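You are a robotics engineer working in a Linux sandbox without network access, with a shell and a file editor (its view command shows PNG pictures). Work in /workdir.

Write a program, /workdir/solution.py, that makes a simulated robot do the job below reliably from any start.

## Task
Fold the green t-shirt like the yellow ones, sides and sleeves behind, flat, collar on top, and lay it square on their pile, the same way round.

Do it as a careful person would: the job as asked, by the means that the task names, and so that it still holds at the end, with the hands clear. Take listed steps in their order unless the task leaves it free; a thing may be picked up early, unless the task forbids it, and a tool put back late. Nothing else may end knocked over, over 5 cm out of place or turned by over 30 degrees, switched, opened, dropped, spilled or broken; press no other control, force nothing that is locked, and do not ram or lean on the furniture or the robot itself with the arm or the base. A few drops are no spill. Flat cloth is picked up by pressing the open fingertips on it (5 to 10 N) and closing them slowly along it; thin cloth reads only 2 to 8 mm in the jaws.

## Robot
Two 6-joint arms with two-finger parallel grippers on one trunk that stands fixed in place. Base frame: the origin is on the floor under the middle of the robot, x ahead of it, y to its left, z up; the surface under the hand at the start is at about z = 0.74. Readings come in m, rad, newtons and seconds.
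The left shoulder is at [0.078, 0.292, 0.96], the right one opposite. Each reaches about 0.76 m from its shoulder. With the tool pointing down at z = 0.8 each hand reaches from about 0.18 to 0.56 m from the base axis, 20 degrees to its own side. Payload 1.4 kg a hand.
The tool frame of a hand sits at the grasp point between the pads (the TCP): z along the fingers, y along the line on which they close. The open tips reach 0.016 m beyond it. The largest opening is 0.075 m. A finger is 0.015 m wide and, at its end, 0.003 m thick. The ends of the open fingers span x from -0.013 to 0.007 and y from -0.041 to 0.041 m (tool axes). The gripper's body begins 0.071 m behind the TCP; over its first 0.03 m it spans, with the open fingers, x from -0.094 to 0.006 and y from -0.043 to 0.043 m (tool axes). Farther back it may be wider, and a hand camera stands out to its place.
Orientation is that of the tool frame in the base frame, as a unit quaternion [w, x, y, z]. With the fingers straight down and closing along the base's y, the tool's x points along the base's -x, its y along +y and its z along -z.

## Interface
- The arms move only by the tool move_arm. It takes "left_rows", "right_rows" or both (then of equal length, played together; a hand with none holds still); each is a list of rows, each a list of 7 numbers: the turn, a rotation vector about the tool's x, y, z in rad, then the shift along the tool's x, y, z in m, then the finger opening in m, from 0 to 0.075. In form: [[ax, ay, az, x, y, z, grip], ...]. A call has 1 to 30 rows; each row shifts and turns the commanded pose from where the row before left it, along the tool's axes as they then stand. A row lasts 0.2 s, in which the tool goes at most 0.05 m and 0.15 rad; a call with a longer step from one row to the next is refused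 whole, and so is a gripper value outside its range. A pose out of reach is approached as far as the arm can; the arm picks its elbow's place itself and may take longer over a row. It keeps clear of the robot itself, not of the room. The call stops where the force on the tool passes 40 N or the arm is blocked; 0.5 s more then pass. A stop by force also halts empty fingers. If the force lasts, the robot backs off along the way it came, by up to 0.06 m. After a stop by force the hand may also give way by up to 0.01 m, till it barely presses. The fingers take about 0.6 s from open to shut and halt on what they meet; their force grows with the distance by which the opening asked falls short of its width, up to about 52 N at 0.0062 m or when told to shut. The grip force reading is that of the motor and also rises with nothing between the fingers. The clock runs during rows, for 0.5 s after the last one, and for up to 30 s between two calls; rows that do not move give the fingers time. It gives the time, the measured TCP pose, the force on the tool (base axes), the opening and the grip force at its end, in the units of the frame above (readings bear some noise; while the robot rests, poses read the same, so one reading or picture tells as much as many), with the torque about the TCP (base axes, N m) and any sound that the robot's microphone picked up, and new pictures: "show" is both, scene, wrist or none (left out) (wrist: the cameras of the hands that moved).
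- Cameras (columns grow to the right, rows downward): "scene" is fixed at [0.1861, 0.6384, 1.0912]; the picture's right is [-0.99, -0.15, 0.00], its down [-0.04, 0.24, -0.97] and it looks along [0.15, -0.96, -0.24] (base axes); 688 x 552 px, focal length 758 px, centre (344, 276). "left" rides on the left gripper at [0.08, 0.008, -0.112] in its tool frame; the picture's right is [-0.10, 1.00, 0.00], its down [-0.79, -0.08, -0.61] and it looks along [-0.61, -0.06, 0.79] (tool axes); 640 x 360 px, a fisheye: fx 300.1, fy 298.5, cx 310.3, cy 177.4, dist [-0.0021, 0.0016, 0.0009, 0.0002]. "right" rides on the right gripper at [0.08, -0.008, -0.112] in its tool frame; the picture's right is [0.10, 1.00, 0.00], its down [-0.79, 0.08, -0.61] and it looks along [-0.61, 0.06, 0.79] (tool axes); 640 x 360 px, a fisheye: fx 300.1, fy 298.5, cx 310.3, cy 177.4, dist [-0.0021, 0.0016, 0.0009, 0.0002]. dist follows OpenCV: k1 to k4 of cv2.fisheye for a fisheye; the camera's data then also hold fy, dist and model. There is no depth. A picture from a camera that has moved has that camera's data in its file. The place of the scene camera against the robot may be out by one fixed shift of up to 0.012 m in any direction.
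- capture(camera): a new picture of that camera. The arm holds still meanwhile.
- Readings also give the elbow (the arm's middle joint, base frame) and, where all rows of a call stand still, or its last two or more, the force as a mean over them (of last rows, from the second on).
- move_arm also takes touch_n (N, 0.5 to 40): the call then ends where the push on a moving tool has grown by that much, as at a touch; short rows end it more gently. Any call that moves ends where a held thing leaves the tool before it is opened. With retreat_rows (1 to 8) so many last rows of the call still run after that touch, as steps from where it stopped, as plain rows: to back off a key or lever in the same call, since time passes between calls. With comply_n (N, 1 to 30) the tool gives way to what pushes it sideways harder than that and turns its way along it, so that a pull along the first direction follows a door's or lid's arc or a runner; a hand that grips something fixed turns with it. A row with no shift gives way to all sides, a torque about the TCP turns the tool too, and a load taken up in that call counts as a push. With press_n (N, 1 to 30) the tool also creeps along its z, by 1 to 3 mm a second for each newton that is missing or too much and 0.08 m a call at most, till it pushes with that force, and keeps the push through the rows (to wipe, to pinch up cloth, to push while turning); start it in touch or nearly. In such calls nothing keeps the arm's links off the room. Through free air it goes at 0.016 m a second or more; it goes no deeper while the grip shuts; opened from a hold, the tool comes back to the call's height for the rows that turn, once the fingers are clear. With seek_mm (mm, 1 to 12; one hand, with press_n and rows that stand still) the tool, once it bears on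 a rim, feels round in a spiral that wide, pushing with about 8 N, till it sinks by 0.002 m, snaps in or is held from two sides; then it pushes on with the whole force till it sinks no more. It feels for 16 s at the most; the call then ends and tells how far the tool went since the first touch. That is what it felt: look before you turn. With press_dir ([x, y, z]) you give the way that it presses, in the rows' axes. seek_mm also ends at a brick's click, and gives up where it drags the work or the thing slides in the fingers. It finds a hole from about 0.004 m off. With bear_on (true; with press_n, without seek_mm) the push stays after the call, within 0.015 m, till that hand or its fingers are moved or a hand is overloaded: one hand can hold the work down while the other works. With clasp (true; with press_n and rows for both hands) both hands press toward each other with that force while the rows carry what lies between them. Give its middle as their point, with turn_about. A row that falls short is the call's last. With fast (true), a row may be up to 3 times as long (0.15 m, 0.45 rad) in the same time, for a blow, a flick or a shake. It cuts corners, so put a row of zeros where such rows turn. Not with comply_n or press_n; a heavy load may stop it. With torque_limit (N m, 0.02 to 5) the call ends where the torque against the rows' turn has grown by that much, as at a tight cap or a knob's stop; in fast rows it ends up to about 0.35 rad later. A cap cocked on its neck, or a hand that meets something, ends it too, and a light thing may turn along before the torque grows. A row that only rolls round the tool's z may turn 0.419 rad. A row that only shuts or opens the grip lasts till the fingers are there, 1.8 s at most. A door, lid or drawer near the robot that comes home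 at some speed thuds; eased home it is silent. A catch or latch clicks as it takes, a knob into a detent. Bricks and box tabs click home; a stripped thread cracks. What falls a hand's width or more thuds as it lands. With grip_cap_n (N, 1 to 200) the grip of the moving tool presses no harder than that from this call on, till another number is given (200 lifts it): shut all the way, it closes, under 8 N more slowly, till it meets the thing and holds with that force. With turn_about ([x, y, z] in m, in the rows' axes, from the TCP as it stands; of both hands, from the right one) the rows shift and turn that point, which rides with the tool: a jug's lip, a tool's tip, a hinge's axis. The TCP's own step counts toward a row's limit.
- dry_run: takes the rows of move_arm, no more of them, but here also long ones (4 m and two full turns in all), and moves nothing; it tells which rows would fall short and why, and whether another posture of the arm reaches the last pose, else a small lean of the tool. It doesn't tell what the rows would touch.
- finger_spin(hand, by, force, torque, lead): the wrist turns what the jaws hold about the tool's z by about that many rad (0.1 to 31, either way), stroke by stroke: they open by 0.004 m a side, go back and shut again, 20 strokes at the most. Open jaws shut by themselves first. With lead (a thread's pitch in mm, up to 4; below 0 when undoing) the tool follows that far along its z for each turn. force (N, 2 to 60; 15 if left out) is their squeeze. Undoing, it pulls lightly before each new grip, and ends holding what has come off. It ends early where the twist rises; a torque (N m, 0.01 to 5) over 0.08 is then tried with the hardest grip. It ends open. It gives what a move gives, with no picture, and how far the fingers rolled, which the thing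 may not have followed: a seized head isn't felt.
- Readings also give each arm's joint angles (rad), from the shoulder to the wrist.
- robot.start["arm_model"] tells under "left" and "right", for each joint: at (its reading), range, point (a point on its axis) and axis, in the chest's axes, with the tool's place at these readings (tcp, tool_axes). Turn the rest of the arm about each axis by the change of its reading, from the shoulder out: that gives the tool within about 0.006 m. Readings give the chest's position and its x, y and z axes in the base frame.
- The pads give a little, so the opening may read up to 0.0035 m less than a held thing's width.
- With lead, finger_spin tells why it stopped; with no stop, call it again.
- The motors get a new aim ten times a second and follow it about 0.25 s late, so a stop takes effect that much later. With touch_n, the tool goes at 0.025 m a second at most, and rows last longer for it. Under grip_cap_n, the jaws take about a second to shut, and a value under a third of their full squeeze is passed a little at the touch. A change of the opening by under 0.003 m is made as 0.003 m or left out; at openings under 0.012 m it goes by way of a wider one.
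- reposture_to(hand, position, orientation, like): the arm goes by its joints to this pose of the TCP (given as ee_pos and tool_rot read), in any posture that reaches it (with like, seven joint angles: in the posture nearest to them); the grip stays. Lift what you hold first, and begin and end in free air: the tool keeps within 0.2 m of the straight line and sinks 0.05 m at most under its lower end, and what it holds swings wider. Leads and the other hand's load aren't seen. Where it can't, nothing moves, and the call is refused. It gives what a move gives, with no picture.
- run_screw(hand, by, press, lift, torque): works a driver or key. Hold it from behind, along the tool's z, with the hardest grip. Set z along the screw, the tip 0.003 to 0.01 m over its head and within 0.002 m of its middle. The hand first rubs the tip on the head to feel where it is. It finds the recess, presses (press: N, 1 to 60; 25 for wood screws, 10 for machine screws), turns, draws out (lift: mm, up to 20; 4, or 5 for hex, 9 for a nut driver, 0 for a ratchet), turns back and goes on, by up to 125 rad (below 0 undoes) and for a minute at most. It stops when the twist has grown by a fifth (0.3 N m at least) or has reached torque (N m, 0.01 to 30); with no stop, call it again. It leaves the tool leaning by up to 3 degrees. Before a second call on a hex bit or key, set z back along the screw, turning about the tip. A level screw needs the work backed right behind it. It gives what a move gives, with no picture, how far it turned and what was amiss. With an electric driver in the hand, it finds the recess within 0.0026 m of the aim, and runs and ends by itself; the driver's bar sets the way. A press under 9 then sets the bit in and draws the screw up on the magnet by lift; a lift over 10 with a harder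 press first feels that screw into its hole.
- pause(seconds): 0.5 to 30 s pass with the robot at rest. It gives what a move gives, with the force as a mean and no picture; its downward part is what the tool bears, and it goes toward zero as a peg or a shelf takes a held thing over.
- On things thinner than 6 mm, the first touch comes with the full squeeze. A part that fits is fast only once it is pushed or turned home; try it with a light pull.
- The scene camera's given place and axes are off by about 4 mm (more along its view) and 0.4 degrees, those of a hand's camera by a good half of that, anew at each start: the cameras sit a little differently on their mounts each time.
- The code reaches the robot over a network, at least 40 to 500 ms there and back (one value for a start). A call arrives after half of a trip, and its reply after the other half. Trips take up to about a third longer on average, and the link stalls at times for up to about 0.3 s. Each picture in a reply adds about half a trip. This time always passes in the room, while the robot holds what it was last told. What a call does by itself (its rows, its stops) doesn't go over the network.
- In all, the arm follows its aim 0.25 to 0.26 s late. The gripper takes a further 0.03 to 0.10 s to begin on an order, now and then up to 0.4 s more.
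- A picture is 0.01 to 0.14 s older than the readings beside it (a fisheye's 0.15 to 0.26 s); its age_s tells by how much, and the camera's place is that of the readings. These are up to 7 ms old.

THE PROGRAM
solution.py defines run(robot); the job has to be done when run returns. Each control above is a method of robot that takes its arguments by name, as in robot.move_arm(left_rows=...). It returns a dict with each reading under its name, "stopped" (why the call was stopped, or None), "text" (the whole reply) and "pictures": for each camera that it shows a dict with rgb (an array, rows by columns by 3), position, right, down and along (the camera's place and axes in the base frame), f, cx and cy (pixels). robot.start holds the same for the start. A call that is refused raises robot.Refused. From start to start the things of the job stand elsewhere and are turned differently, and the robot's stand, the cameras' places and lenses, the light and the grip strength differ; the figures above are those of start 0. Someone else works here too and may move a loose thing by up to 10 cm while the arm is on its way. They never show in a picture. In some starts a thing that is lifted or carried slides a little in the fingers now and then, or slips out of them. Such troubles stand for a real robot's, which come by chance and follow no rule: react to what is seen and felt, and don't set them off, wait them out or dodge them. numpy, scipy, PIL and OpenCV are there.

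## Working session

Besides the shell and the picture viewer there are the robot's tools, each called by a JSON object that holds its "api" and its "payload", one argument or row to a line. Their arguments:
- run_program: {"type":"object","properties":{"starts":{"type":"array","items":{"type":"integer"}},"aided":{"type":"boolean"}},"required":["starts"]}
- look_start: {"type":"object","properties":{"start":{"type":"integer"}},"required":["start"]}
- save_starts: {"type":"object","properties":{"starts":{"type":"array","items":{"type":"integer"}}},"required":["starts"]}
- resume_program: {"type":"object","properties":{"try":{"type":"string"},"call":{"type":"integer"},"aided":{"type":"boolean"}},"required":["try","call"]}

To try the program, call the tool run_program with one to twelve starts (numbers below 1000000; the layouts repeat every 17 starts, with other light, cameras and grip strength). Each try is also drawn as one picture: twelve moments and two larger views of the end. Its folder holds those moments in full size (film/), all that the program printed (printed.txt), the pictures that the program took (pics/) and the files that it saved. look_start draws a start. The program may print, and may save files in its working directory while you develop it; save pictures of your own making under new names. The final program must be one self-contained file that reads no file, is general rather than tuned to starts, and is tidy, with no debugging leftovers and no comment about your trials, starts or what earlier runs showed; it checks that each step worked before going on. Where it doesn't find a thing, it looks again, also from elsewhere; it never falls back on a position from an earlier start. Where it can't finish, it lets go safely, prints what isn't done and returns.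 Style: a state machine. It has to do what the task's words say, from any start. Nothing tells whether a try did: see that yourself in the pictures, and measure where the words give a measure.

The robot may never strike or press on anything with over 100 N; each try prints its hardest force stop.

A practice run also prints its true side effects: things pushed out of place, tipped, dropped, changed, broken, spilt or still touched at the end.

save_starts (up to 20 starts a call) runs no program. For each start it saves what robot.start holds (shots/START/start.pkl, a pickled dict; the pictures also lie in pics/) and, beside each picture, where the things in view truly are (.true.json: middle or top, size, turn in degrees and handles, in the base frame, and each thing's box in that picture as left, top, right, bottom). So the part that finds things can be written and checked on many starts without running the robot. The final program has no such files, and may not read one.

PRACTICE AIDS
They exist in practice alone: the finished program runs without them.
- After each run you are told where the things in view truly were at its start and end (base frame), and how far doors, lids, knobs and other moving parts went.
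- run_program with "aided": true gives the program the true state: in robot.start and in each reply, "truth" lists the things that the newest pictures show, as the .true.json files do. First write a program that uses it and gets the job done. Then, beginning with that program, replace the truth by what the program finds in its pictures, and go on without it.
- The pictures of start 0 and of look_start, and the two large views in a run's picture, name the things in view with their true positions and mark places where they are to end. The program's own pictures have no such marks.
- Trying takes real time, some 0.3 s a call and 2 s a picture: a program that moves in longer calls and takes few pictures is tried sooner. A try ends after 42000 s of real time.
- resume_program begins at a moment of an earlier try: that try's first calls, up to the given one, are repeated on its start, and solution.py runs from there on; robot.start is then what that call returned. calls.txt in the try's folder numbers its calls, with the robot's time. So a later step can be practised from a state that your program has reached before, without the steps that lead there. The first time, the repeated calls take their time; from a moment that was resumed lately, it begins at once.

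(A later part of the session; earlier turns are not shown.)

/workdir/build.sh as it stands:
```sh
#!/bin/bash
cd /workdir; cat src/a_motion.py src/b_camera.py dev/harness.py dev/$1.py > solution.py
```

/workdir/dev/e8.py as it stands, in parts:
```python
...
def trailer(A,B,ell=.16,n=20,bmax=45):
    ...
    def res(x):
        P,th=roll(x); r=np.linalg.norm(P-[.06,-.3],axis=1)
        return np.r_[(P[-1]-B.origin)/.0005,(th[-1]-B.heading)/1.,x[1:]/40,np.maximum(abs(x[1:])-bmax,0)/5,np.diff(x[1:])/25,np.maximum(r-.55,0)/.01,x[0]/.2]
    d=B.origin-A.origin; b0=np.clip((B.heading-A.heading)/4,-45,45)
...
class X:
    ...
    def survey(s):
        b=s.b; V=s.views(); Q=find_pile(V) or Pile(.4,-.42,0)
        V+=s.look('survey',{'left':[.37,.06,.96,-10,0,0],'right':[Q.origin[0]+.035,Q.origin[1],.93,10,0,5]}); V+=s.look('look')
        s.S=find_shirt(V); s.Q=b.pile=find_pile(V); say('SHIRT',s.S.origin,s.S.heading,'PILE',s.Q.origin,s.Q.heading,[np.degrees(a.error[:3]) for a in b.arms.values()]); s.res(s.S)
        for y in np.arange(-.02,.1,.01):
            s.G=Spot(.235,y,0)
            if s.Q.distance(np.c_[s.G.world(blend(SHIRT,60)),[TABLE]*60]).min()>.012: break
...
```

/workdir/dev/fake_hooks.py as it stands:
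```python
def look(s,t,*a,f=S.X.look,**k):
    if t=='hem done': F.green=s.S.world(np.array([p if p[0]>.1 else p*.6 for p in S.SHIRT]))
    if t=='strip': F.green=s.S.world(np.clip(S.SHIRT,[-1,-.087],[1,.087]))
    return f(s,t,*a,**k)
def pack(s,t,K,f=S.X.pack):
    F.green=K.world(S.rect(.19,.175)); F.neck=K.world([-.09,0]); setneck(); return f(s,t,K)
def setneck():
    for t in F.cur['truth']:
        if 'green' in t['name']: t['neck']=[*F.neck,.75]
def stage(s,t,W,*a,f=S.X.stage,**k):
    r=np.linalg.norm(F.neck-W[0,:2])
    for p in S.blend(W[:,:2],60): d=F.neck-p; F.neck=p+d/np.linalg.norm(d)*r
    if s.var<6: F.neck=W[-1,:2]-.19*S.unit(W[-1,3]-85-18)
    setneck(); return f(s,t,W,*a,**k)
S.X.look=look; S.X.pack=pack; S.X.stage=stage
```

```bash
cd /workdir && sed -i 's/np.maximum(r-.55,0)/np.maximum(r-.58,0)/; s/np.arange(-.02,.1,.01)/np.arange(-.01,.1,.01)/' dev/e8.py && ./build.sh e8 && (OMP_NUM_THREADS=1 python dev/fake.py 2040 2064 2076 2096 2122 2128 & OMP_NUM_THREADS=1 python dev/fake.py 2152 2170 2182 2202 2214 2228; wait); for k in 2040 2064 2076 2096 2122 2128; do grep -m1 TRAILER /tmp/fake/start$k/say.txt; done
```

```text
2040 0 t=97 cpu=7 [] carry0:63.2
2064 7 t=97 cpu=7 [] cuff_shut:12.3 pack_shut:12.1 carry0:25.6
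2076 2 t=98 cpu=6 [] pack_shut:28.8 carry0:51.3
2096 5 t=98 cpu=7 [] pack_shut:16.7 carry0:41.5
2122 14 t=103 cpu=8 [] pack_shut:15.7 carry0:53.6 carry1:97.2 carry2:inf
2128 3 t=100 cpu=7 [] pack_shut:19.3 carry0:63.5 carry1:37.8
2152 10 t=98 cpu=9 [] cuff_shut:15.4 carry0:20.6
2170 11 t=97 cpu=8 [] carry0:14.1
2182 6 t=95 cpu=8 [] carry0:13.1
2202 9 t=95 cpu=6 [] cuff_shut:16.1 carry0:14.5
2214 4 t=93 cpu=6 [] 
2228 1 t=95 cpu=7 [] 
TRAILER [  0.731 -48.134 -51.52  -50.086 -43.272 -10.39 ]
TRAILER [  0.66  -51.135 -59.944 -59.121 -47.477  20.907]
TRAILER [  0.814 -47.873 -50.548 -48.34  -30.264  -0.423]
TRAILER [  0.773 -48.655 -52.212 -49.668 -27.267  13.796]
TRAILER [  0.904 -46.905 -47.327 -16.716 -37.016 -62.494]
TRAILER [  0.773 -48.361 -47.865 -34.319 -29.929 -30.896]
```

{"api": "run_program", "payload": {
  "starts": [2040,2064,2076,2096,2121,2128,2152,2170,2190,2202,2214,2228],
  "aided": true
}}

```text
start 2040: the program ran to its end; ended at 20 s after 12 calls; force stops 0; side effects: tee is still touched; picture: runs/010_start2040/film.png
truly, at the start (base frame, m): green t-shirt middle [0.392, 0.003, 0.742], its own corners (two of the hem, then the upper outer ends) [[0.2, -0.163, 0.742], [0.175, 0.137, 0.742], [0.474, 0.241, 0.743], [0.511, -0.218, 0.743]], the middle of its top edge [0.571, 0.018, 0.742], 100% lying open; folded yellow t-shirt middle [0.371, -0.377, 0.77], turned -84.0 degrees; folded yellow t-shirt middle [0.377, -0.369, 0.75], turned -87.0 degrees
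truly, at the end (base frame, m): green t-shirt middle [0.38, 0.002, 0.742], its own corners (two of the hem, then the upper outer ends) [[0.187, -0.16, 0.742], [0.176, 0.139, 0.742], [0.464, 0.238, 0.742], [0.495, -0.221, 0.742]], the middle of its top edge [0.559, 0.014, 0.742], 100% lying open; folded yellow t-shirt middle [0.377, -0.369, 0.75], turned -87.0 degrees; folded yellow t-shirt middle [0.371, -0.377, 0.77], turned -84.0 degrees

start 2064: the program ran to its end; ended at 19 s after 12 calls; force stops 0; side effects: none; picture: runs/010_start2064/film.png
truly, at the start (base frame, m): green t-shirt middle [0.439, 0.062, 0.742], its own corners (two of the hem, then the upper outer ends) [[0.318, -0.161, 0.742], [0.19, 0.111, 0.742], [0.433, 0.313, 0.743], [0.629, -0.104, 0.743]], the middle of its top edge [0.602, 0.138, 0.742], 100% lying open; folded yellow t-shirt middle [0.379, -0.352, 0.77], turned -63.0 degrees; folded yellow t-shirt middle [0.381, -0.344, 0.75], turned -65.0 degrees
truly, at the end (base frame, m): green t-shirt middle [0.43, 0.064, 0.742], its own corners (two of the hem, then the upper outer ends) [[0.313, -0.158, 0.742], [0.185, 0.112, 0.743], [0.422, 0.314, 0.742], [0.62, -0.101, 0.743]], the middle of its top edge [0.592, 0.141, 0.742], 100% lying open; folded yellow t-shirt middle [0.381, -0.344, 0.75], turned -65.0 degrees; folded yellow t-shirt middle [0.379, -0.352, 0.77], turned -63.0 degrees

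start 2076: the program ran to its end; ended at 24 s after 12 calls; force stops 0; side effects: tee is still touched; picture: runs/010_start2076/film.png
truly, at the start (base frame, m): green t-shirt middle [0.443, 0.014, 0.742], its own corners (two of the hem, then the upper outer ends) [[0.256, -0.159, 0.742], [0.222, 0.14, 0.743], [0.517, 0.254, 0.743], [0.569, -0.204, 0.743]], the middle of its top edge [0.622, 0.034, 0.742], 100% lying open; folded yellow t-shirt middle [0.356, -0.458, 0.77], turned -82.0 degrees
truly, at the end (base frame, m): green t-shirt middle [0.436, 0.016, 0.742], its own corners (two of the hem, then the upper outer ends) [[0.256, -0.159, 0.743], [0.214, 0.134, 0.743], [0.505, 0.257, 0.742], [0.566, -0.199, 0.743]], the middle of its top edge [0.614, 0.04, 0.742], 100% lying open; folded yellow t-shirt middle [0.361, -0.449, 0.75], turned -85.0 degrees; folded yellow t-shirt middle [0.356, -0.458, 0.77], turned -82.0 degrees

start 2096: the program ran to its end; ended at 19 s after 12 calls; force stops 0; side effects: tee is still touched; picture: runs/010_start2096/film.png
truly, at the start (base frame, m): green t-shirt middle [0.466, -0.083, 0.742], its own corners (two of the hem, then the upper outer ends) [[0.275, -0.25, 0.742], [0.248, 0.05, 0.743], [0.546, 0.156, 0.743], [0.587, -0.303, 0.743]], the middle of its top edge [0.645, -0.067, 0.742], 100% lying open; folded yellow t-shirt middle [0.414, -0.454, 0.77], turned -63.0 degrees; folded yellow t-shirt middle [0.415, -0.445, 0.75], turned -66.0 degrees
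truly, at the end (base frame, m): green t-shirt middle [0.464, -0.085, 0.742], its own corners (two of the hem, then the upper outer ends) [[0.281, -0.252, 0.747], [0.249, 0.044, 0.742], [0.543, 0.154, 0.743], [0.587, -0.303, 0.742]], the middle of its top edge [0.644, -0.067, 0.742], 100% lying open; folded yellow t-shirt middle [0.415, -0.445, 0.75], turned -66.0 degrees; folded yellow t-shirt middle [0.414, -0.454, 0.77], turned -63.0 degrees

start 2121: the program ran to its end; ended at 49 s after 25 calls; force stops 0; side effects: tee is still touched; picture: runs/010_start2121/film.png
truly, at the start (base frame, m): green t-shirt middle [0.501, -0.027, 0.742], its own corners (two of the hem, then the upper outer ends) [[0.343, -0.227, 0.742], [0.263, 0.064, 0.742], [0.536, 0.222, 0.743], [0.66, -0.222, 0.743]], the middle of its top edge [0.674, 0.021, 0.742], 100% lying open; folded yellow t-shirt middle [0.437, -0.449, 0.77], turned -77.0 degrees; folded yellow t-shirt middle [0.441, -0.439, 0.75], turned -79.0 degrees
truly, at the end (base frame, m): green t-shirt middle [0.45, -0.02, 0.744], its own corners (two of the hem, then the upper outer ends) [[0.254, -0.065, 0.765], [0.255, 0.131, 0.742], [0.56, 0.194, 0.747], [0.516, -0.243, 0.744]], the middle of its top edge [0.627, -0.036, 0.742], 93% lying open; folded yellow t-shirt middle [0.441, -0.439, 0.75], turned -79.0 degrees; folded yellow t-shirt middle [0.437, -0.449, 0.77], turned -77.0 degrees

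start 2128: the program ran to its end; ended at 26 s after 12 calls; force stops 0; side effects: tee is still touched; picture: runs/010_start2128/film.png
truly, at the start (base frame, m): green t-shirt middle [0.45, 0.024, 0.742], its own corners (two of the hem, then the upper outer ends) [[0.278, -0.163, 0.742], [0.22, 0.132, 0.742], [0.504, 0.27, 0.743], [0.593, -0.182, 0.743]], the middle of its top edge [0.626, 0.059, 0.742], 100% lying open
truly, at the end (base frame, m): green t-shirt middle [0.446, 0.024, 0.742], its own corners (two of the hem, then the upper outer ends) [[0.278, -0.165, 0.742], [0.216, 0.127, 0.744], [0.497, 0.27, 0.742], [0.592, -0.18, 0.743]], the middle of its top edge [0.622, 0.061, 0.742], 100% lying open; folded yellow t-shirt middle [0.498, -0.429, 0.75], turned -82.0 degrees; folded yellow t-shirt middle [0.494, -0.439, 0.77], turned -79.0 degrees

start 2152: the program ran to its end; ended at 46 s after 20 calls; force stops 0; side effects: none; picture: runs/010_start2152/film.png
truly, at the start (base frame, m): green t-shirt middle [0.559, 0.112, 0.742], its own corners (two of the hem, then the upper outer ends) [[0.447, -0.116, 0.742], [0.308, 0.152, 0.743], [0.543, 0.363, 0.743], [0.755, -0.045, 0.743]], the middle of its top edge [0.719, 0.195, 0.742], 100% lying open; folded yellow t-shirt middle [0.418, -0.289, 0.77], turned -110.0 degrees; folded yellow t-shirt middle [0.421, -0.287, 0.75], turned -113.0 degrees
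truly, at the end (base frame, m): green t-shirt middle [0.553, 0.103, 0.742], its own corners (two of the hem, then the upper outer ends) [[0.436, -0.122, 0.742], [0.304, 0.148, 0.743], [0.542, 0.354, 0.742], [0.745, -0.059, 0.742]], the middle of its top edge [0.715, 0.182, 0.742], 100% lying open; folded yellow t-shirt middle [0.418, -0.289, 0.77], turned -110.0 degrees; folded yellow t-shirt middle [0.421, -0.287, 0.75], turned -113.0 degrees

start 2170: the program crashed; ended at 6 s after 4 calls; force stops 0; side effects: none; picture: runs/010_start2170/film.png
truly, at the start (base frame, m): green t-shirt middle [0.474, -0.097, 0.742], its own corners (two of the hem, then the upper outer ends) [[0.296, -0.279, 0.742], [0.247, 0.018, 0.742], [0.536, 0.146, 0.743], [0.611, -0.308, 0.743]], the middle of its top edge [0.651, -0.068, 0.742], 100% lying open; folded yellow t-shirt middle [0.362, -0.458, 0.77], turned -125.0 degrees; folded yellow t-shirt middle [0.363, -0.454, 0.75], turned -128.0 degrees
truly, at the end (base frame, m): green t-shirt middle [0.474, -0.097, 0.742], its own corners (two of the hem, then the upper outer ends) [[0.296, -0.279, 0.742], [0.247, 0.018, 0.742], [0.536, 0.146, 0.743], [0.611, -0.308, 0.743]], the middle of its top edge [0.651, -0.068, 0.742], 100% lying open; folded yellow t-shirt middle [0.362, -0.458, 0.77], turned -125.0 degrees; folded yellow t-shirt middle [0.363, -0.454, 0.75], turned -128.0 degrees
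Traceback (most recent call last):
  File "solution.py", line 770, in run
    try: X(spy).body()
         ~~~~~~~~~~~^^
  File "solution.py", line 762, in body
    s.survey(); s.hem(); s.sleeves(); H,N=s.strip(); v=s.var
    ~~~~~~~~^^
  File "solution.py", line 669, in survey
    s.S=find_shirt(V); s.Q=b.pile=find_pile(V); say('SHIRT',s.S.origin,s.S.heading,'PILE',s.Q.origin,s.Q.heading,[np.degrees(a.error[:3]) for a in b.arms.values()]); s.res(s.S)
                                                            ^^^^^^^^^^
AttributeError: 'NoneType' object has no attribute 'origin'

start 2190: the program ran to its end; ended at 22 s after 12 calls; force stops 0; side effects: tee is still touched; picture: runs/010_start2190/film.png
truly, at the start (base frame, m): green t-shirt middle [0.423, 0.011, 0.742], its own corners (two of the hem, then the upper outer ends) [[0.19, -0.091, 0.742], [0.256, 0.203, 0.742], [0.572, 0.214, 0.743], [0.471, -0.236, 0.743]], the middle of its top edge [0.598, -0.028, 0.742], 100% lying open; folded yellow t-shirt middle [0.488, -0.454, 0.77], turned -114.0 degrees; folded yellow t-shirt middle [0.49, -0.452, 0.75], turned -116.0 degrees
truly, at the end (base frame, m): green t-shirt middle [0.416, 0.014, 0.742], its own corners (two of the hem, then the upper outer ends) [[0.182, -0.08, 0.742], [0.258, 0.19, 0.752], [0.57, 0.212, 0.742], [0.458, -0.234, 0.743]], the middle of its top edge [0.591, -0.03, 0.742], 100% lying open

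start 2202: the program ran to its end; ended at 116 s after 56 calls; force stops 0; side effects: none; picture: runs/010_start2202/film.png
truly, at the start (base frame, m): green t-shirt middle [0.528, 0.131, 0.742], its own corners (two of the hem, then the upper outer ends) [[0.356, -0.057, 0.742], [0.297, 0.238, 0.742], [0.582, 0.377, 0.743], [0.672, -0.075, 0.743]], the middle of its top edge [0.704, 0.166, 0.742], 100% lying open; folded yellow t-shirt middle [0.39, -0.284, 0.77], turned -70.0 degrees; folded yellow t-shirt middle [0.392, -0.273, 0.75], turned -72.0 degrees
truly, at the end (base frame, m): green t-shirt middle [0.346, -0.231, 0.792], its own corners (two of the hem, then the upper outer ends) [[0.399, -0.146, 0.742], [0.453, -0.279, 0.782], [0.358, -0.195, 0.794], [0.338, -0.18, 0.8]], the middle of its top edge [0.375, -0.152, 0.773], 25% lying open; folded yellow t-shirt middle [0.39, -0.284, 0.77], turned -70.0 degrees; folded yellow t-shirt middle [0.392, -0.273, 0.75], turned -72.0 degrees

start 2214: the program ran to its end; ended at 25 s after 12 calls; force stops 0; side effects: tee is still touched; picture: runs/010_start2214/film.png
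truly, at the start (base frame, m): green t-shirt middle [0.407, 0.011, 0.742], its own corners (two of the hem, then the upper outer ends) [[0.191, -0.124, 0.742], [0.214, 0.176, 0.742], [0.525, 0.233, 0.743], [0.49, -0.227, 0.743]], the middle of its top edge [0.586, -0.003, 0.742], 100% lying open; folded yellow t-shirt middle [0.327, -0.398, 0.77], turned -76.0 degrees; folded yellow t-shirt middle [0.331, -0.388, 0.75], turned -79.0 degrees
truly, at the end (base frame, m): green t-shirt middle [0.4, 0.01, 0.742], its own corners (two of the hem, then the upper outer ends) [[0.187, -0.127, 0.742], [0.208, 0.165, 0.748], [0.514, 0.233, 0.742], [0.487, -0.225, 0.742]], the middle of its top edge [0.579, -0.001, 0.742], 100% lying open; folded yellow t-shirt middle [0.331, -0.388, 0.75], turned -79.0 degrees; folded yellow t-shirt middle [0.327, -0.398, 0.77], turned -76.0 degrees

start 2228: the program ran to its end; ended at 21 s after 12 calls; force stops 0; side effects: tee is still touched; picture: runs/010_start2228/film.png
truly, at the start (base frame, m): green t-shirt middle [0.43, 0.004, 0.742], its own corners (two of the hem, then the upper outer ends) [[0.265, -0.19, 0.742], [0.196, 0.103, 0.742], [0.475, 0.251, 0.743], [0.581, -0.197, 0.743]], the middle of its top edge [0.605, 0.046, 0.742], 100% lying open; folded yellow t-shirt middle [0.322, -0.475, 0.77], turned -83.0 degrees; folded yellow t-shirt middle [0.327, -0.466, 0.75], turned -85.0 degrees
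truly, at the end (base frame, m): green t-shirt middle [0.424, 0.004, 0.742], its own corners (two of the hem, then the upper outer ends) [[0.267, -0.192, 0.742], [0.193, 0.1, 0.744], [0.464, 0.252, 0.742], [0.579, -0.193, 0.743]], the middle of its top edge [0.598, 0.05, 0.742], 100% lying open; folded yellow t-shirt middle [0.327, -0.466, 0.75], turned -85.0 degrees; folded yellow t-shirt middle [0.322, -0.475, 0.77], turned -83.0 degrees
```

```bash
cd /workdir; for k in 2040 2064 2076 2096 2228 2121; do echo == $k; sed -n '5,22p' runs/010_start$k/say.txt | cut -c1-200; done
```

```text
== 2040
SHIRT [ 0.184 -0.018] 4.368899559214825 PILE [ 0.366 -0.381] 4.450325443257725 [array([ 2.42 , -1.15 , -0.984]), array([ 1.029, -0.011,  1.213])]
RES look 0.748 1.0 [[5,-146,2],[3,155,2],[309,236,3],[311,-225,3],[389,6,2]]
5 hem over n=6 t=8.9 rt=22 | l [212,144,782,0,1,-20] d[0,12,2] F[1,0,-2] w=26.4/0 | r [232,-172,784,8,-1,-19] d[-2,-11,4] F[-1,0,0] w=26.1/0
6 hem over n=1 t=9.8 rt=25 | l [215,138,780,3,1,-19] d[3,0,-1] F[1,-1,0] w=26.4/0 | r [235,-168,782,6,-1,-18] d[1,-1,0] F[0,0,2] w=26.1/0
  EDGE hem right -1.7
  EDGE hem left 0.8
7 hem down n=3 t=11.2 rt=32 | l [215,134,747,5,0,-19] d[2,1,1] F[0,0,0] w=26.4/0 | r [234,-163,746,4,-1,-18] d[0,-3,1] F[0,-1,0] w=26.1/0
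8 hem shut n=6 t=13.6 rt=107 | l [211,123,742,5,0,-20] d[-1,-10,-4] F[0,2,7] w=1.8/52 | r [228,-152,743,4,0,-19] d[-6,8,-2] F[1,0,7] w=0.0/39
  MISS hem ['right']
9 hem again n=2 t=14.8 rt=140 | r [232,-151,766,3,1,-18] d[4,1,-3] F[0,0,-1] w=26.1/0
10 hem down n=3 t=16.0 rt=170 | r [233,-159,748,2,0,-18] d[-1,1,3] F[0,0,0] w=26.1/0
11 hem shut n=9 t=18.6 rt=241 | r [228,-152,743,3,0,-19] d[-6,8,-2] F[0,-1,8] w=0.0/40
  MISS hem ['right']
12 hem again n=2 t=19.7 rt=268 | r [232,-151,766,3,1,-18] d[3,1,-2] F[0,0,-2] w=26.1/0
FAILED hem again no grip
== 2064
SHIRT [ 0.248 -0.023] 25.419131017667134 PILE [ 0.379 -0.352] 28.441654246115377 [array([0.124, 0.042, 0.172]), array([ 3.286, -0.378,  0.516])]
RES look 0.748 1.0 [[4,-155,2],[5,146,2],[311,224,3],[309,-237,3],[388,-7,2]]
5 hem over n=7 t=8.7 rt=24 | l [223,143,780,21,1,-17] d[-2,13,0] F[2,0,-1] w=26.4/0 | r [349,-145,783,28,-1,-1] d[-3,-9,3] F[0,0,1] w=26.4/0
6 hem over n=1 t=9.4 rt=27 | l [228,138,779,24,1,-16] d[3,2,-1] F[0,-1,0] w=26.4/0 | r [352,-142,782,27,-1,0] d[2,-1,0] F[0,0,1] w=26.4/0
  EDGE hem right -1.2
  EDGE hem left -3.4
7 hem down n=3 t=10.8 rt=34 | l [230,129,746,26,0,-16] d[3,3,1] F[0,1,2] w=26.4/0 | r [351,-138,744,26,0,0] d[0,-3,2] F[0,0,2] w=26.4/0
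8 hem shut n=6 t=13.0 rt=107 | l [231,116,744,26,0,-18] d[4,-10,-1] F[1,2,9] w=0.0/40 | r [348,-128,742,26,0,0] d[-4,7,0] F[0,0,8] w=0.0/40
  MISS hem ['left', 'right']
9 hem again n=1 t=14.3 rt=133 | l [237,116,767,27,-1,-17] d[5,0,-2] F[1,-1,-1] w=26.1/0 | r [350,-129,767,25,0,1] d[2,-1,0] F[0,1,-2] w=26.1/0
10 hem down n=3 t=15.5 rt=142 | l [231,126,747,27,0,-17] d[3,0,2] F[-1,-1,0] w=26.1/0 | r [351,-137,746,25,0,0] d[-1,-2,4] F[0,0,1] w=26.1/0
11 hem shut n=9 t=18.3 rt=212 | l [230,115,744,26,-1,-18] d[3,-11,-1] F[1,1,8] w=0.0/40 | r [348,-128,742,26,0,0] d[-4,7,0] F[2,0,12] w=0.0/40
  MISS hem ['left', 'right']
12 hem again n=1 t=19.2 rt=232 | l [238,113,765,27,-2,-17] d[7,-2,-4] F[-1,0,-1] w=26.1/0 | r [352,-129,765,25,0,1] d[5,-1,-2] F[0,1,-2] w=26.1/0
FAILED hem again no grip
== 2076
SHIRT [ 0.233 -0.011] 6.378992755977849 PILE [ 0.353 -0.459] 7.852081934722378 [array([ 2.271,  0.773, -0.843]), array([0.626, 0.352, 2.176])]
RES look 0.748 1.0 [[6,-150,2],[5,151,3],[311,231,3],[312,-229,3],[391,1,2]]
5 hem over n=6 t=9.2 rt=25 | l [245,153,783,2,1,-17] d[-2,14,3] F[0,0,-1] w=26.0/0 | r [273,-168,781,10,-2,-4] d[-6,-14,1] F[2,1,-1] w=26.2/0
6 hem over n=1 t=10.0 rt=28 | l [248,147,781,4,1,-16] d[2,2,0] F[-1,0,1] w=26.0/0 | r [278,-163,780,8,-1,-2] d[2,-2,-1] F[1,1,-1] w=26.2/0
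  EDGE hem right -0.9
  EDGE hem left -1.0
7 hem down n=3 t=11.3 rt=34 | l [250,140,746,7,1,-15] d[3,2,1] F[0,1,1] w=26.0/0 | r [281,-155,744,6,0,-1] d[2,-2,1] F[1,-1,2] w=26.2/0
8 hem shut n=6 t=13.3 rt=104 | l [248,128,742,7,0,-16] d[1,-10,-3] F[0,2,7] w=0.0/42 | r [281,-145,742,7,0,-1] d[1,8,-1] F[-1,-2,8] w=0.0/41
  MISS hem ['left', 'right']
9 hem again n=1 t=14.7 rt=135 | l [253,128,766,7,-1,-16] d[5,0,-1] F[0,-1,-1] w=26.0/0 | r [283,-145,767,6,0,0] d[2,0,1] F[0,0,-2] w=26.0/0
10 hem down n=3 t=15.9 rt=142 | l [250,137,748,8,0,-16] d[3,-1,4] F[0,0,0] w=26.0/0 | r [280,-154,746,5,0,-1] d[0,-1,4] F[0,0,1] w=26.0/0
11 hem shut n=9 t=23.1 rt=333 | l [245,127,742,7,0,-17] d[-1,-10,-3] F[2,0,10] w=0.0/42 | r [279,-144,742,6,0,-1] d[-1,8,-1] F[3,0,8] w=1.7/1
  MISS hem ['left']
12 hem again n=1 t=24.0 rt=354 | l [253,126,763,7,-1,-16] d[7,-1,-4] F[0,0,-1] w=26.0/0
FAILED hem again no grip
== 2096
SHIRT [ 0.259 -0.103] 5.682883871779021 PILE [ 0.417 -0.454] 28.425159457736754 [array([ 2.895,  0.916, -0.086]), array([-0.121,  1.331,  3.974])]
RES look 0.748 1.0 [[2,-148,2],[4,154,3],[311,230,3],[307,-231,3],[388,-2,2]]
5 hem over n=6 t=9.1 rt=28 | l [289,57,782,3,1,0] d[0,9,2] F[0,-1,0] w=26.1/0 | r [316,-249,782,8,-1,-1] d[-2,-4,3] F[2,0,-1] w=26.3/0
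6 hem over n=1 t=9.9 rt=32 | l [291,54,781,4,1,0] d[2,2,0] F[0,1,0] w=26.1/0 | r [320,-248,782,7,-1,0] d[3,-1,1] F[2,1,0] w=26.3/0
  EDGE hem right -1.0
  EDGE hem left -8.5
7 hem down n=4 t=11.4 rt=41 | l [290,44,744,6,0,0] d[0,5,2] F[-1,2,7] w=26.0/0 | r [321,-246,744,6,-1,0] d[2,-2,2] F[1,0,1] w=26.3/0
8 hem shut n=6 t=13.4 rt=106 | l [291,31,744,6,0,0] d[1,-7,2] F[0,2,6] w=0.0/37 | r [320,-236,741,6,-1,1] d[2,8,-1] F[0,-1,9] w=1.7/50
  MISS hem ['left']
9 hem again n=1 t=14.3 rt=132 | l [296,31,768,6,-1,1] d[4,0,-1] F[-1,-1,-1] w=26.0/0
10 hem down n=3 t=15.6 rt=164 | l [289,41,745,6,0,-1] d[-1,2,3] F[-1,1,2] w=26.0/0
11 hem shut n=9 t=18.0 rt=235 | l [289,31,744,6,-1,-1] d[0,-8,2] F[-1,2,8] w=0.0/35
  MISS hem ['left']
12 hem again n=1 t=19.3 rt=271 | l [292,32,766,6,-1,-1] d[2,1,-3] F[-1,0,-1] w=26.0/0
FAILED hem again no grip
== 2228
SHIRT [ 0.229 -0.044] 13.260097840232284 PILE [ 0.321 -0.476] 7.8668557305024365 [array([ 1.453,  0.695, -0.819]), array([-1.719,  1.2  , -3.118])]
RES look 0.748 1.0 [[2,-150,2],[2,151,2],[308,231,3],[308,-229,3],[387,2,2]]
5 hem over n=6 t=9.3 rt=26 | l [239,123,783,9,1,-17] d[0,13,3] F[1,1,-1] w=26.2/0 | r [299,-188,782,17,-1,-2] d[-6,-11,2] F[0,0,-1] w=26.2/0
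6 hem over n=1 t=10.1 rt=29 | l [243,117,782,11,1,-17] d[4,1,0] F[0,1,1] w=26.2/0 | r [304,-185,780,15,-1,0] d[1,-2,-1] F[1,1,-1] w=26.2/0
  EDGE hem right 2.7
  EDGE hem left 0.8
7 hem down n=3 t=11.6 rt=38 | l [241,111,745,14,0,-17] d[3,2,0] F[0,2,2] w=26.2/0 | r [307,-182,743,13,0,0] d[1,-2,1] F[0,1,1] w=26.2/0
8 hem shut n=6 t=14.1 rt=128 | l [239,99,744,14,0,-19] d[1,-10,-1] F[0,2,7] w=0.0/39 | r [305,-172,742,13,0,0] d[-1,7,0] F[-1,-1,7] w=0.0/44
  MISS hem ['left', 'right']
9 hem again n=1 t=15.6 rt=156 | l [244,98,767,15,-1,-18] d[5,-1,-2] F[0,0,-2] w=25.9/0 | r [308,-172,767,12,0,1] d[3,0,1] F[0,0,-1] w=25.9/0
10 hem down n=3 t=16.9 rt=162 | l [241,108,748,15,0,-18] d[3,-2,3] F[0,0,1] w=25.9/0 | r [306,-181,745,12,0,0] d[0,-1,3] F[0,1,1] w=25.9/0
11 hem shut n=9 t=19.6 rt=227 | l [238,98,744,14,-1,-19] d[0,-12,-1] F[0,1,8] w=1.6/57 | r [306,-172,742,13,0,0] d[-1,8,-1] F[-1,-2,12] w=0.0/44
  MISS hem ['right']
12 hem again n=1 t=21.1 rt=255 | r [309,-173,765,13,0,1] d[3,-1,-2] F[1,0,-2] w=25.9/0
FAILED hem again no grip
== 2121
SHIRT [ 0.299 -0.083] 15.627921222903272 PILE [ 0.438 -0.454] 13.653966048657253 [array([-2.639, -0.326,  1.919]), array([ 2.956, -0.977,  0.375])]
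RES look 0.748 1.0 [[3,-151,2],[5,151,2],[310,230,3],[310,-231,3],[389,-1,2]]
5 hem over n=6 t=8.8 rt=23 | l [291,76,781,12,1,1] d[2,9,1] F[1,0,0] w=26.3/0 | r [365,-222,781,18,-1,-1] d[-2,-6,1] F[1,0,0] w=26.3/0
6 hem over n=1 t=9.6 rt=27 | l [293,73,781,13,1,1] d[3,2,0] F[0,0,2] w=26.3/0 | r [368,-221,780,17,0,0] d[1,-1,0] F[0,-1,0] w=26.3/0
  EDGE hem right -1.5
  EDGE hem left 0.9
7 hem down n=3 t=11.0 rt=39 | l [288,73,744,15,1,0] d[0,5,2] F[1,0,5] w=26.1/0 | r [369,-217,742,16,0,0] d[2,-2,0] F[0,0,2] w=26.3/0
8 hem shut n=6 t=17.6 rt=265 | l [290,61,743,15,0,0] d[2,-7,1] F[0,2,7] w=1.6/0 | r [366,-208,741,16,0,0] d[-1,7,-1] F[0,-1,8] w=1.7/51
HEM [ 0.299 -0.082] 15.627921222903261 [ 0.235 -0.01 ] 5.8155204243953476
  PLAN hem drag 0.3
9 hem drag n=7 t=19.9 rt=357 | l [249,135,752,7,-8,-6] d[-2,3,0] F[2,0,0] w=0.0/39 | r [281,-151,752,7,9,0] d[1,-5,0] F[1,0,-1] w=1.3/51
  PLAN hem right 0.8
10 hem right n=6 t=21.7 rt=419 | r [276,-51,761,4,-10,-4] d[6,1,2] F[-1,-1,0] w=1.3/51
11 hem right open n=1 t=22.8 rt=437 | r [274,-52,761,4,-11,-4] d[4,0,2] F[-2,-2,0] w=20.3/0
  PLAN hem right off 0.6
12 hem right off n=3 t=24.1 rt=451 | r [275,-23,801,2,-6,-3] d[4,0,-2] F[0,1,-1] w=20.3/0
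  PLAN hem left 33.3
13 hem left n=8 t=26.4 rt=456 | l [252,45,761,44,-14,-28] d[-8,6,2] F[0,1,-1] w=0.0/39
```

```bash
cd /workdir && OMP_NUM_THREADS=1 python dev/tags.py 6 170 010 2040,2064,2076,2096,2228 "hem over/left/200,60,440,230" "hem shut#0/left/200,60,440,230" "hem shut#1/left/200,60,440,230" "hem over/right/180,60,420,230" "hem shut#0/right/180,60,420,230" "hem shut#1/right/180,60,420,230"
```

```text
(1440, 850)
```

View /workdir/dev/v.png

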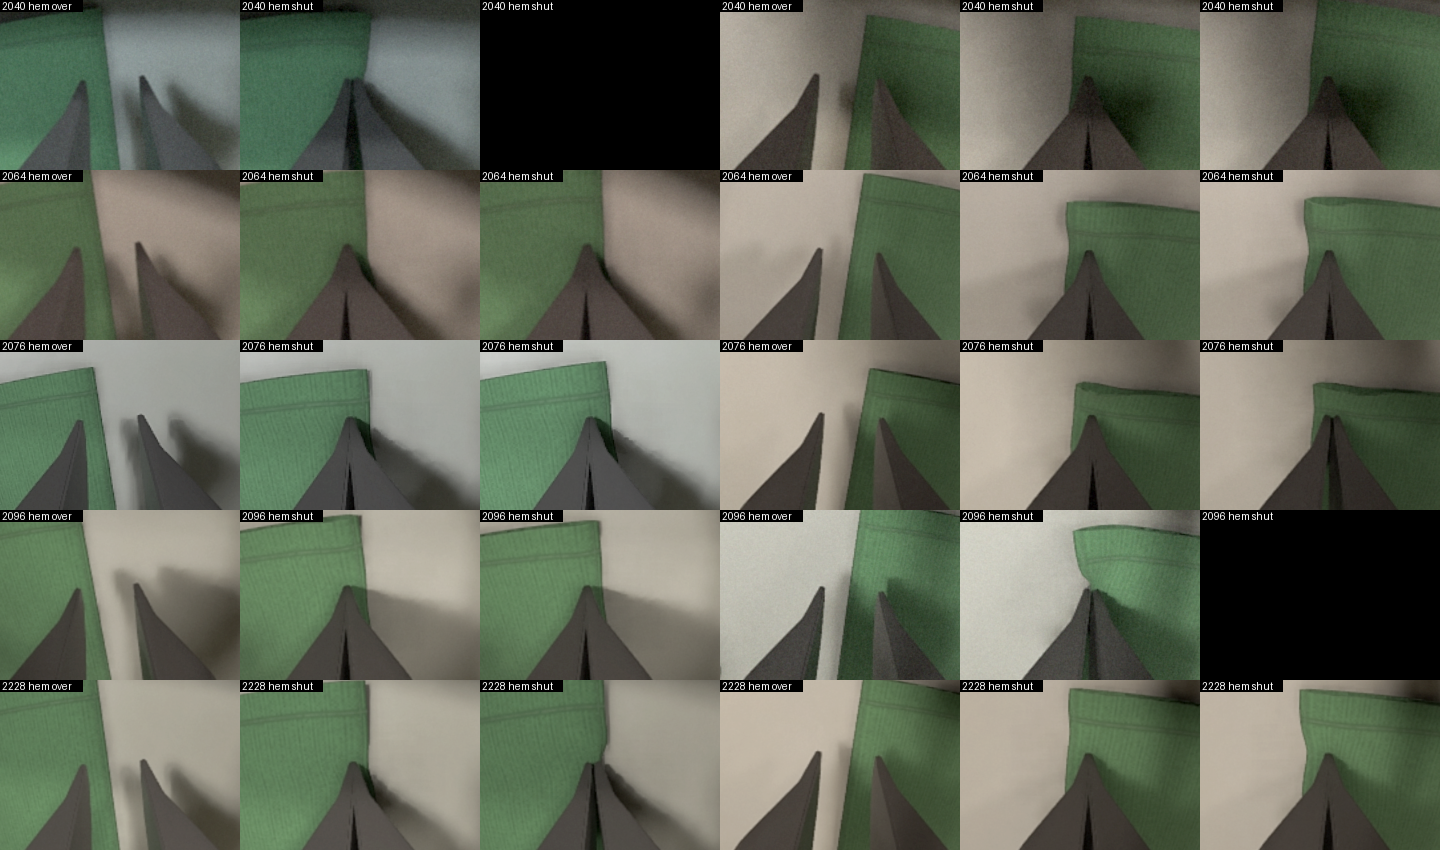

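```bash
cd /workdir && grep -hE "^[0-9]+ (right|left) shut" runs/008_*/say.txt | sed 's/ d\[[^]]*\]//g; s/n=.*rt=[0-9]*//' | cut -c1-170; echo; sed 's/ d\[[^]]*\]//g' runs/010_start2202/say.txt | cut -c1-170; sed 's/ d\[[^]]*\]//g' runs/010_start2121/say.txt | tail -18 | cut -c1-170
```

```text
12 right shut  | l [273,-150,751,7,1,-1] F[3,-2,12] w=3.1/54 | r [548,-195,741,-23,1,5] F[-4,-1,7] w=1.8/54
23 left shut  | l [503,227,746,36,-1,4] F[-1,1,9] w=2.3/54 | r [243,128,746,8,-1,-10] F[4,2,11] w=2.3/54
12 right shut  | l [233,-138,747,-7,0,-9] F[2,2,9] w=4.7/11 | r [493,-244,739,-40,1,-1] F[3,0,5] w=3.1/6
24 left shut  | l [535,180,742,27,-2,4] F[-2,0,9] w=2.5/16 | r [253,140,742,-2,-1,-4] F[2,0,12] w=1.9/50
12 right shut  | l [224,-119,751,4,0,-15] F[1,2,8] w=3.2/17 | r [485,-210,742,-38,0,-11] F[-2,-1,7] w=1.6/54
23 left shut  | l [507,217,745,26,-1,4] F[1,0,11] w=2.4/54 | r [233,162,746,-10,0,-10] F[3,0,9] w=2.0/54
12 right shut  | l [209,-119,755,-3,1,-20] F[-1,3,6] w=2.2/58 | r [469,-219,737,-36,0,-5] F[-4,0,1] w=0.0/24
23 left shut  | l [493,212,748,29,-1,2] F[0,0,11] w=0.0/43 | r [219,166,736,-22,1,-10] F[-1,-2,2] w=0.0/40
13 right shut  | l [214,-156,753,6,1,-19] F[3,-2,7] w=1.8/52 | r [490,-207,740,-36,1,-9] F[-3,-2,4] w=2.2/52
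26 left shut  | l [437,211,744,43,-1,-20] F[0,0,9] w=2.0/52 | r [175,121,747,4,-1,-27] F[3,2,8] w=0.0/36
22 right shut  | l [281,-151,750,-147,0,-3] F[0,-2,11] w=3.3/39 | r [555,-187,737,-27,0,12] F[-6,-1,5] w=1.8/52
34 left shut  | l [497,241,742,39,-2,2] F[-3,1,9] w=1.2/52 | r [230,122,741,7,-1,-7] F[0,-4,7] w=2.1/52
21 right shut  | l [256,-145,746,6,0,-6] F[-1,4,8] w=2.1/46 | r [534,-190,742,-31,1,3] F[-3,-1,9] w=2.1/57
32 left shut  | l [481,233,741,54,0,-8] F[1,0,4] w=1.6/58 | r [215,123,748,7,-1,-15] F[4,2,9] w=1.8/57
21 right shut  | l [276,-150,745,7,0,0] F[3,-1,12] w=1.8/54 | r [551,-212,743,-28,1,6] F[-4,0,8] w=1.8/54
32 left shut  | l [525,212,742,32,-2,3] F[-4,-1,5] w=2.1/54 | r [259,139,750,159,0,17] F[2,1,8] w=1.8/51
21 right shut  | l [247,-155,754,2,1,-11] F[-2,4,7] w=2.2/50 | r [512,-249,738,-32,0,-1] F[-4,0,1] w=1.8/50
32 left shut  | l [525,183,751,30,-1,10] F[1,-2,9] w=1.8/50 | r [254,128,740,3,-1,-7] F[3,1,10] w=2.0/50
21 right shut  | l [290,-135,754,-139,0,2] F[-1,4,7] w=2.6/45 | r [569,-134,750,-14,1,9] F[-4,-2,8] w=1.5/53
32 left shut  | l [485,280,749,51,-1,-4] F[2,1,9] w=0.0/39 | r [238,134,755,8,0,-15] F[4,2,9] w=2.0/46
22 right shut  | l [292,-96,755,-148,-1,-6] F[-2,-1,9] w=1.8/58 | r [567,-125,755,-23,1,8] F[-2,-1,9] w=1.8/59
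34 left shut  | l [521,295,747,41,-2,5] F[-1,0,9] w=2.9/58 | r [263,178,761,-13,0,-9] F[-1,-4,8] w=0.0/44
21 right shut  | l [278,-124,748,10,1,-1] F[-1,2,10] w=2.4/12 | r [554,-177,750,-24,1,9] F[-2,0,10] w=1.8/50
32 left shut  | l [530,233,744,35,-3,3] F[3,1,12] w=2.1/51 | r [259,140,751,5,-1,-6] F[-1,-5,6] w=3.0/49

1 survey n=5 t=2.3 rt=6 | l [368,61,962,-10,-2,4] F[-3,1,-2] w=75.0/0 | r [395,-262,928,8,-1,4] F[2,0,-1] w=75.0/0
2 survey n=1 t=3.1 rt=10 | l [368,60,962,-10,-2,4] F[-1,0,-1] w=75.0/0 | r [397,-263,928,9,0,4] F[1,1,1] w=75.0/0
3 look n=5 t=4.9 rt=14 | l [424,151,969,-75,9,0] F[2,-2,2] w=75.0/0 | r [431,-147,970,77,-10,2] F[-3,-1,-1] w=75.0/0
4 look n=1 t=5.7 rt=18 | l [427,151,969,-77,10,0] F[-1,0,-1] w=75.0/0 | r [431,-149,970,78,-10,1] F[-2,-2,-1] w=75.0/0
SHIRT [0.325 0.094] 11.165113266330664 PILE [ 0.39  -0.282] 20.277311552286506 [array([ 3.685, -0.362, -3.313]), array([ 3.057,  1.006, -6.209])]
RES look 0.748 1.0 [[1,-154,2],[0,147,2],[307,228,3],[308,-233,3],[386,-3,2]]
5 hem over n=6 t=8.8 rt=25 | l [337,255,781,7,1,-2] F[2,0,-2] w=26.2/0 | r [392,-49,782,16,-2,-1] F[0,0,1] w=26.2/0
6 hem over n=1 t=9.6 rt=29 | l [344,253,780,9,1,0] F[3,0,0] w=26.2/0 | r [394,-45,781,13,-1,0] F[-2,-1,0] w=26.2/0
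  EDGE hem right -9.1
  EDGE hem left -5.4
7 hem down n=4 t=11.2 rt=40 | l [348,242,744,11,0,1] F[1,1,1] w=26.2/0 | r [394,-34,744,11,-1,0] F[-1,0,5] w=26.2/0
8 hem shut n=6 t=13.3 rt=115 | l [350,232,741,11,0,1] F[0,1,9] w=1.9/58 | r [392,-24,744,12,0,0] F[1,-2,9] w=1.7/58
HEM [0.325 0.096] 11.165113266330653 [0.235 0.04 ] 11.488893379128905
  PLAN hem drag 1.0
9 hem drag n=7 t=15.8 rt=208 | l [272,176,752,11,-6,-10] F[1,0,-1] w=1.5/58 | r [300,-82,751,10,9,0] F[1,2,0] w=1.7/58
  PLAN hem right 0.8
10 hem right n=5 t=17.6 rt=293 | r [289,10,759,10,-9,1] F[-2,-2,0] w=1.5/58
11 hem right open n=1 t=18.6 rt=336 | r [289,8,758,10,-10,1] F[0,0,1] w=19.6/0
  PLAN hem right off 8.1
12 hem right off n=9 t=21.1 rt=411 | r [342,-109,837,8,7,0] F[2,0,0] w=19.6/0
  PLAN hem left 0.0
13 hem left n=5 t=22.9 rt=447 | l [282,88,761,12,18,-11] F[-2,2,0] w=1.4/58
14 hem left open n=1 t=23.9 rt=458 | l [281,89,762,12,19,-11] F[-2,2,0] w=20.4/0
  PLAN hem left off 0.2
15 hem left off n=8 t=26.3 rt=464 | l [281,219,841,15,-1,-12] F[2,0,0] w=20.4/0
16 hem done n=6 t=28.1 rt=466 | l [436,195,975,-75,12,3] F[-2,1,0] w=75.0/0 | r [429,-96,969,75,-11,2] F[-2,-2,-1] w=75.0/0
17 hem done n=1 t=28.9 rt=471 | l [436,198,976,-77,11,1] F[-3,2,-2] w=75.0/0 | r [428,-100,970,77,-10,0] F[-3,-2,-1] w=75.0/0
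RES hem done 0.767 0.83 [[20,-35,15],[15,44,18],[282,186,2],[266,-236,2],[384,-27,2]]
  CUFF left [0.234 0.182] 144.42927796092735
  CUFF right [ 0.269 -0.213] -130.17766798089292
18 cuff over n=9 t=31.6 rt=475 | l [451,268,787,55,1,5] F[0,0,1] w=26.4/0 | r [509,-130,781,-33,-2,6] F[-2,0,0] w=26.4/0
19 cuff over n=1 t=32.4 rt=477 | l [454,267,786,57,0,6] F[-1,0,2] w=26.4/0 | r [511,-128,780,-35,-1,6] F[-3,-1,2] w=26.4/0
  EDGE cuff right -5.1
  EDGE cuff left -2.4
20 cuff down n=3 t=33.8 rt=483 | l [455,265,745,58,0,5] F[0,-1,0] w=26.4/0 | r [515,-123,745,-37,-1,5] F[-4,-1,5] w=26.4/0
21 cuff shut n=6 t=40.4 rt=574 | l [465,258,742,59,-1,5] F[-1,2,7] w=3.2/9 | r [522,-113,745,-37,-1,5] F[2,0,7] w=1.5/58
CUFF [0.205 0.025] 9.226480862718535 [0.239 0.04 ]
  PLAN cuff drag 0.0
22 cuff drag n=5 t=42.1 rt=598 | l [531,234,755,51,-10,5] F[-3,0,1] w=2.7/7 | r [522,-150,749,-46,8,5] F[3,1,0] w=1.5/58
  PLAN cuff right 2.9
23 cuff right n=13 t=45.5 rt=645 | r [528,71,762,21,-11,28] F[-1,0,2] w=1.5/58
24 cuff right open n=1 t=46.8 rt=662 | r [529,71,760,22,-11,28] F[2,1,2] w=20.6/0
  PLAN cuff right off 1.2
25 cuff right off n=10 t=49.5 rt=702 | r [532,-132,837,1,4,8] F[4,2,0] w=20.6/0
  PLAN cuff left 1.4
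26 cuff left n=13 t=52.9 rt=742 | l [529,13,762,-19,5,15] F[0,0,1] w=2.7/7
27 cuff left open n=1 t=54.0 rt=754 | l [532,13,761,-20,5,15] F[-3,3,0] w=19.7/0
  PLAN cuff left off 0.8
28 cuff left off n=10 t=56.6 rt=769 | l [530,215,839,6,-10,7] F[4,0,0] w=19.7/0
29 strip n=6 t=58.5 rt=772 | l [439,186,968,-75,10,2] F[3,0,0] w=75.0/0 | r [443,-105,967,75,-10,1] F[3,2,2] w=75.0/0
30 strip n=1 t=59.3 rt=775 | l [439,189,969,-77,10,0] F[1,-1,0] w=75.0/0 | r [443,-108,968,77,-10,0] F[3,2,1] w=75.0/0
RES strip 0.769 0.61 [[27,-30,17],[26,123,5],[298,-28,19],[310,28,11],[377,32,2]]
  SIDES 0.05 [ 0.132 -0.086]
  SIDES 0.19 [ 0.105 -0.078]
  SIDES 0.33 [ 0.12  -0.074]
STRIP [0.001 0.025] -1.945372430940032 [0.373 0.031] -5.383941968576552
31 half over n=7 t=62.2 rt=783 | l [241,139,776,-98,-2,29] F[2,-1,-1] w=31.6/0 | r [234,-8,773,86,0,34] F[1,0,-2] w=32.5/0
32 half over n=1 t=63.0 rt=792 | l [245,133,778,-99,-1,30] F[3,0,-1] w=31.6/0 | r [237,0,778,86,-1,37] F[1,1,-1] w=32.5/0
  EDGE half right None
  EDGE half left -2.8
33 half down n=3 t=64.6 rt=808 | l [251,124,750,-99,0,32] F[1,1,2] w=31.6/0 | r [248,17,760,86,-1,41] F[-2,-1,9] w=32.3/0
34 half shut n=7 t=71.5 rt=903 | l [261,116,750,-99,1,34] F[-1,1,7] w=1.9/58 | r [255,20,761,86,-1,42] F[-2,-3,8] w=4.1/7
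35 half fold n=18 t=75.8 rt=971 | l [595,124,785,-98,4,30] F[-4,1,0] w=1.9/58 | r [583,17,781,76,4,43] F[-5,-1,0] w=2.4/58
36 half open n=1 t=81.5 rt=1059 | l [594,125,784,-98,4,29] F[-4,1,-1] w=24.0/0 | r [583,17,782,76,5,43] F[-4,-2,1] w=24.3/0
  PLAN half off 34.7
37 half off n=3 t=83.2 rt=1148 | l [618,127,842,-95,11,30] F[5,-1,0] w=24.0/0 | r [605,4,837,74,1,47] F[4,1,0] w=24.3/0
38 half done n=4 t=84.8 rt=1155 | l [475,194,976,-80,10,2] F[2,-2,1] w=74.6/0 | r [470,-99,973,78,-10,3] F[1,0,0] w=75.0/0
39 half done n=1 t=85.6 rt=1160 | l [474,196,976,-79,10,2] F[3,-1,0] w=74.6/0 | r [469,-103,974,78,-10,2] F[0,0,-2] w=75.0/0
PACK [0.523 0.08 ] -0.05470148911299333 0.18227824313947838 0.22939526289427473
RES half done 0.781 0.33 [[72,-61,5],[72,101,22],[20,-68,12],[30,-12,8],[95,-10,2]]
RES half done 0.781 0.33 [[-89,65,21],[-86,-120,22],[80,-117,2],[79,105,14],[95,-10,2]]
40 watch n=3 t=87.0 rt=1163 | l [452,339,934,-87,0,25] F[-1,1,2] w=74.6/0 | r [391,-144,904,62,0,7] F[2,1,0] w=75.0/0
41 pack over n=6 t=89.0 rt=1176 | r [459,175,790,48,0,29] F[-3,-3,0] w=44.9/0
42 pack over n=1 t=89.8 rt=1193 | r [460,177,792,47,0,30] F[-3,-3,1] w=44.9/0
  EDGE pack right None
43 pack down n=3 t=91.0 rt=1212 | r [462,181,764,46,0,30] F[-2,-3,8] w=44.9/0
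44 pack shut n=9 t=98.8 rt=1343 | r [472,186,764,46,-2,32] F[-3,-5,8] w=3.7/16
  PLAN carry0 inf
45 carry0 n=10 t=101.5 rt=1388 | r [521,119,954,48,16,43] F[3,2,0] w=3.6/14
  PLAN carry1 34.8
47 carry1 n=18 t=106.1 rt=1458 | r [454,-152,949,-29,4,42] F[0,0,-2] w=3.6/14
  PLAN carry2 0.0
49 carry2 n=9 t=108.8 rt=1505 | r [380,-284,865,-29,16,16] F[2,0,-1] w=3.6/14
  PLAN carry3 0.0
51 carry3 n=5 t=110.6 rt=1547 | r [341,-360,798,-30,21,11] F[-1,2,1] w=3.6/14
53 pack open n=1 t=112.0 rt=1576 | r [342,-359,799,-29,21,11] F[-1,1,2] w=35.5/0
  PLAN pack off 0.0
54 pack off n=2 t=113.0 rt=1592 | r [330,-382,842,-28,20,13] F[1,-1,-1] w=35.5/0
55 end n=6 t=114.8 rt=1597 | l [410,5,888,-93,0,35] F[1,-1,1] w=74.6/0 | r [426,-277,948,8,2,7] F[-3,0,-1] w=74.5/0
56 end n=1 t=115.6 rt=1601 | l [412,2,889,-92,0,36] F[1,-1,0] w=74.6/0 | r [420,-279,948,8,1,6] F[0,0,0] w=74.5/0
RES end 0.827 0.25 [[-14,198,6],[-102,-34,63],[67,-28,42],[12,186,8],[30,127,33]]
RES end 0.827 0.25 [[55,124,2],[60,-19,42],[0,92,54],[-14,113,60],[30,127,33]]
16 hem done n=7 t=32.6 rt=466 | l [438,154,970,-76,10,4] F[-1,1,-2] w=75.0/0 | r [436,-138,970,75,-11,1] F[0,0,-1] w=75.0/0
17 hem done n=1 t=33.4 rt=469 | l [435,160,972,-77,10,1] F[-2,2,-1] w=75.0/0 | r [436,-140,971,77,-10,1] F[1,0,-1] w=75.0/0
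RES hem done 0.767 0.93 [[16,-48,26],[35,136,2],[348,173,2],[250,-258,2],[393,-67,2]]
  CUFF left [0.277 0.226] 122.9454719537695
  CUFF right [ 0.281 -0.226] -121.0
18 cuff over n=7 t=35.8 rt=473 | l [528,208,784,27,2,5] F[-4,0,0] w=26.3/0 | r [518,-255,787,-29,-1,5] F[0,0,1] w=26.3/0
19 cuff over n=1 t=36.6 rt=475 | l [531,207,782,29,2,6] F[2,0,0] w=26.3/0 | r [522,-253,787,-31,0,6] F[0,0,1] w=26.3/0
  EDGE cuff right -12.3
  EDGE cuff left -10.4
20 cuff down n=4 t=38.1 rt=480 | l [538,193,747,31,1,5] F[0,0,0] w=26.3/0 | r [527,-239,746,-33,0,5] F[-1,0,0] w=26.3/0
21 cuff shut n=6 t=42.5 rt=534 | l [545,184,742,31,0,5] F[-3,1,8] w=1.8/51 | r [535,-229,742,-33,1,5] F[-3,0,7] w=0.0/39
  MISS cuff ['right']
22 cuff again n=2 t=44.1 rt=556 | r [538,-229,764,-33,1,5] F[2,-1,0] w=26.0/0
23 cuff down n=3 t=45.4 rt=572 | r [527,-236,745,-34,0,5] F[-1,0,1] w=26.0/0
24 cuff shut n=9 t=48.1 rt=608 | r [532,-229,742,-33,0,5] F[2,-1,12] w=0.0/39
  MISS cuff ['right']
25 cuff again n=1 t=49.0 rt=619 | r [537,-225,762,-34,1,5] F[0,0,-1] w=26.0/0
FAILED cuff again no grip
```

```bash
cd /workdir && OMP_NUM_THREADS=1 python dev/tags.py 4 220 010 2202 "hem shut/left" "hem right/right" "hem left/left" "hem done/left" "cuff shut/left" "cuff shut/right" "cuff right/right" "cuff left/left" strip/left strip/right "half shut/left" "half fold/left" "half done/left" "half done/right" "pack shut/right" carry0/left carry1/left carry2/left carry3/right end/right
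```

```text
(1564, 1100)
```

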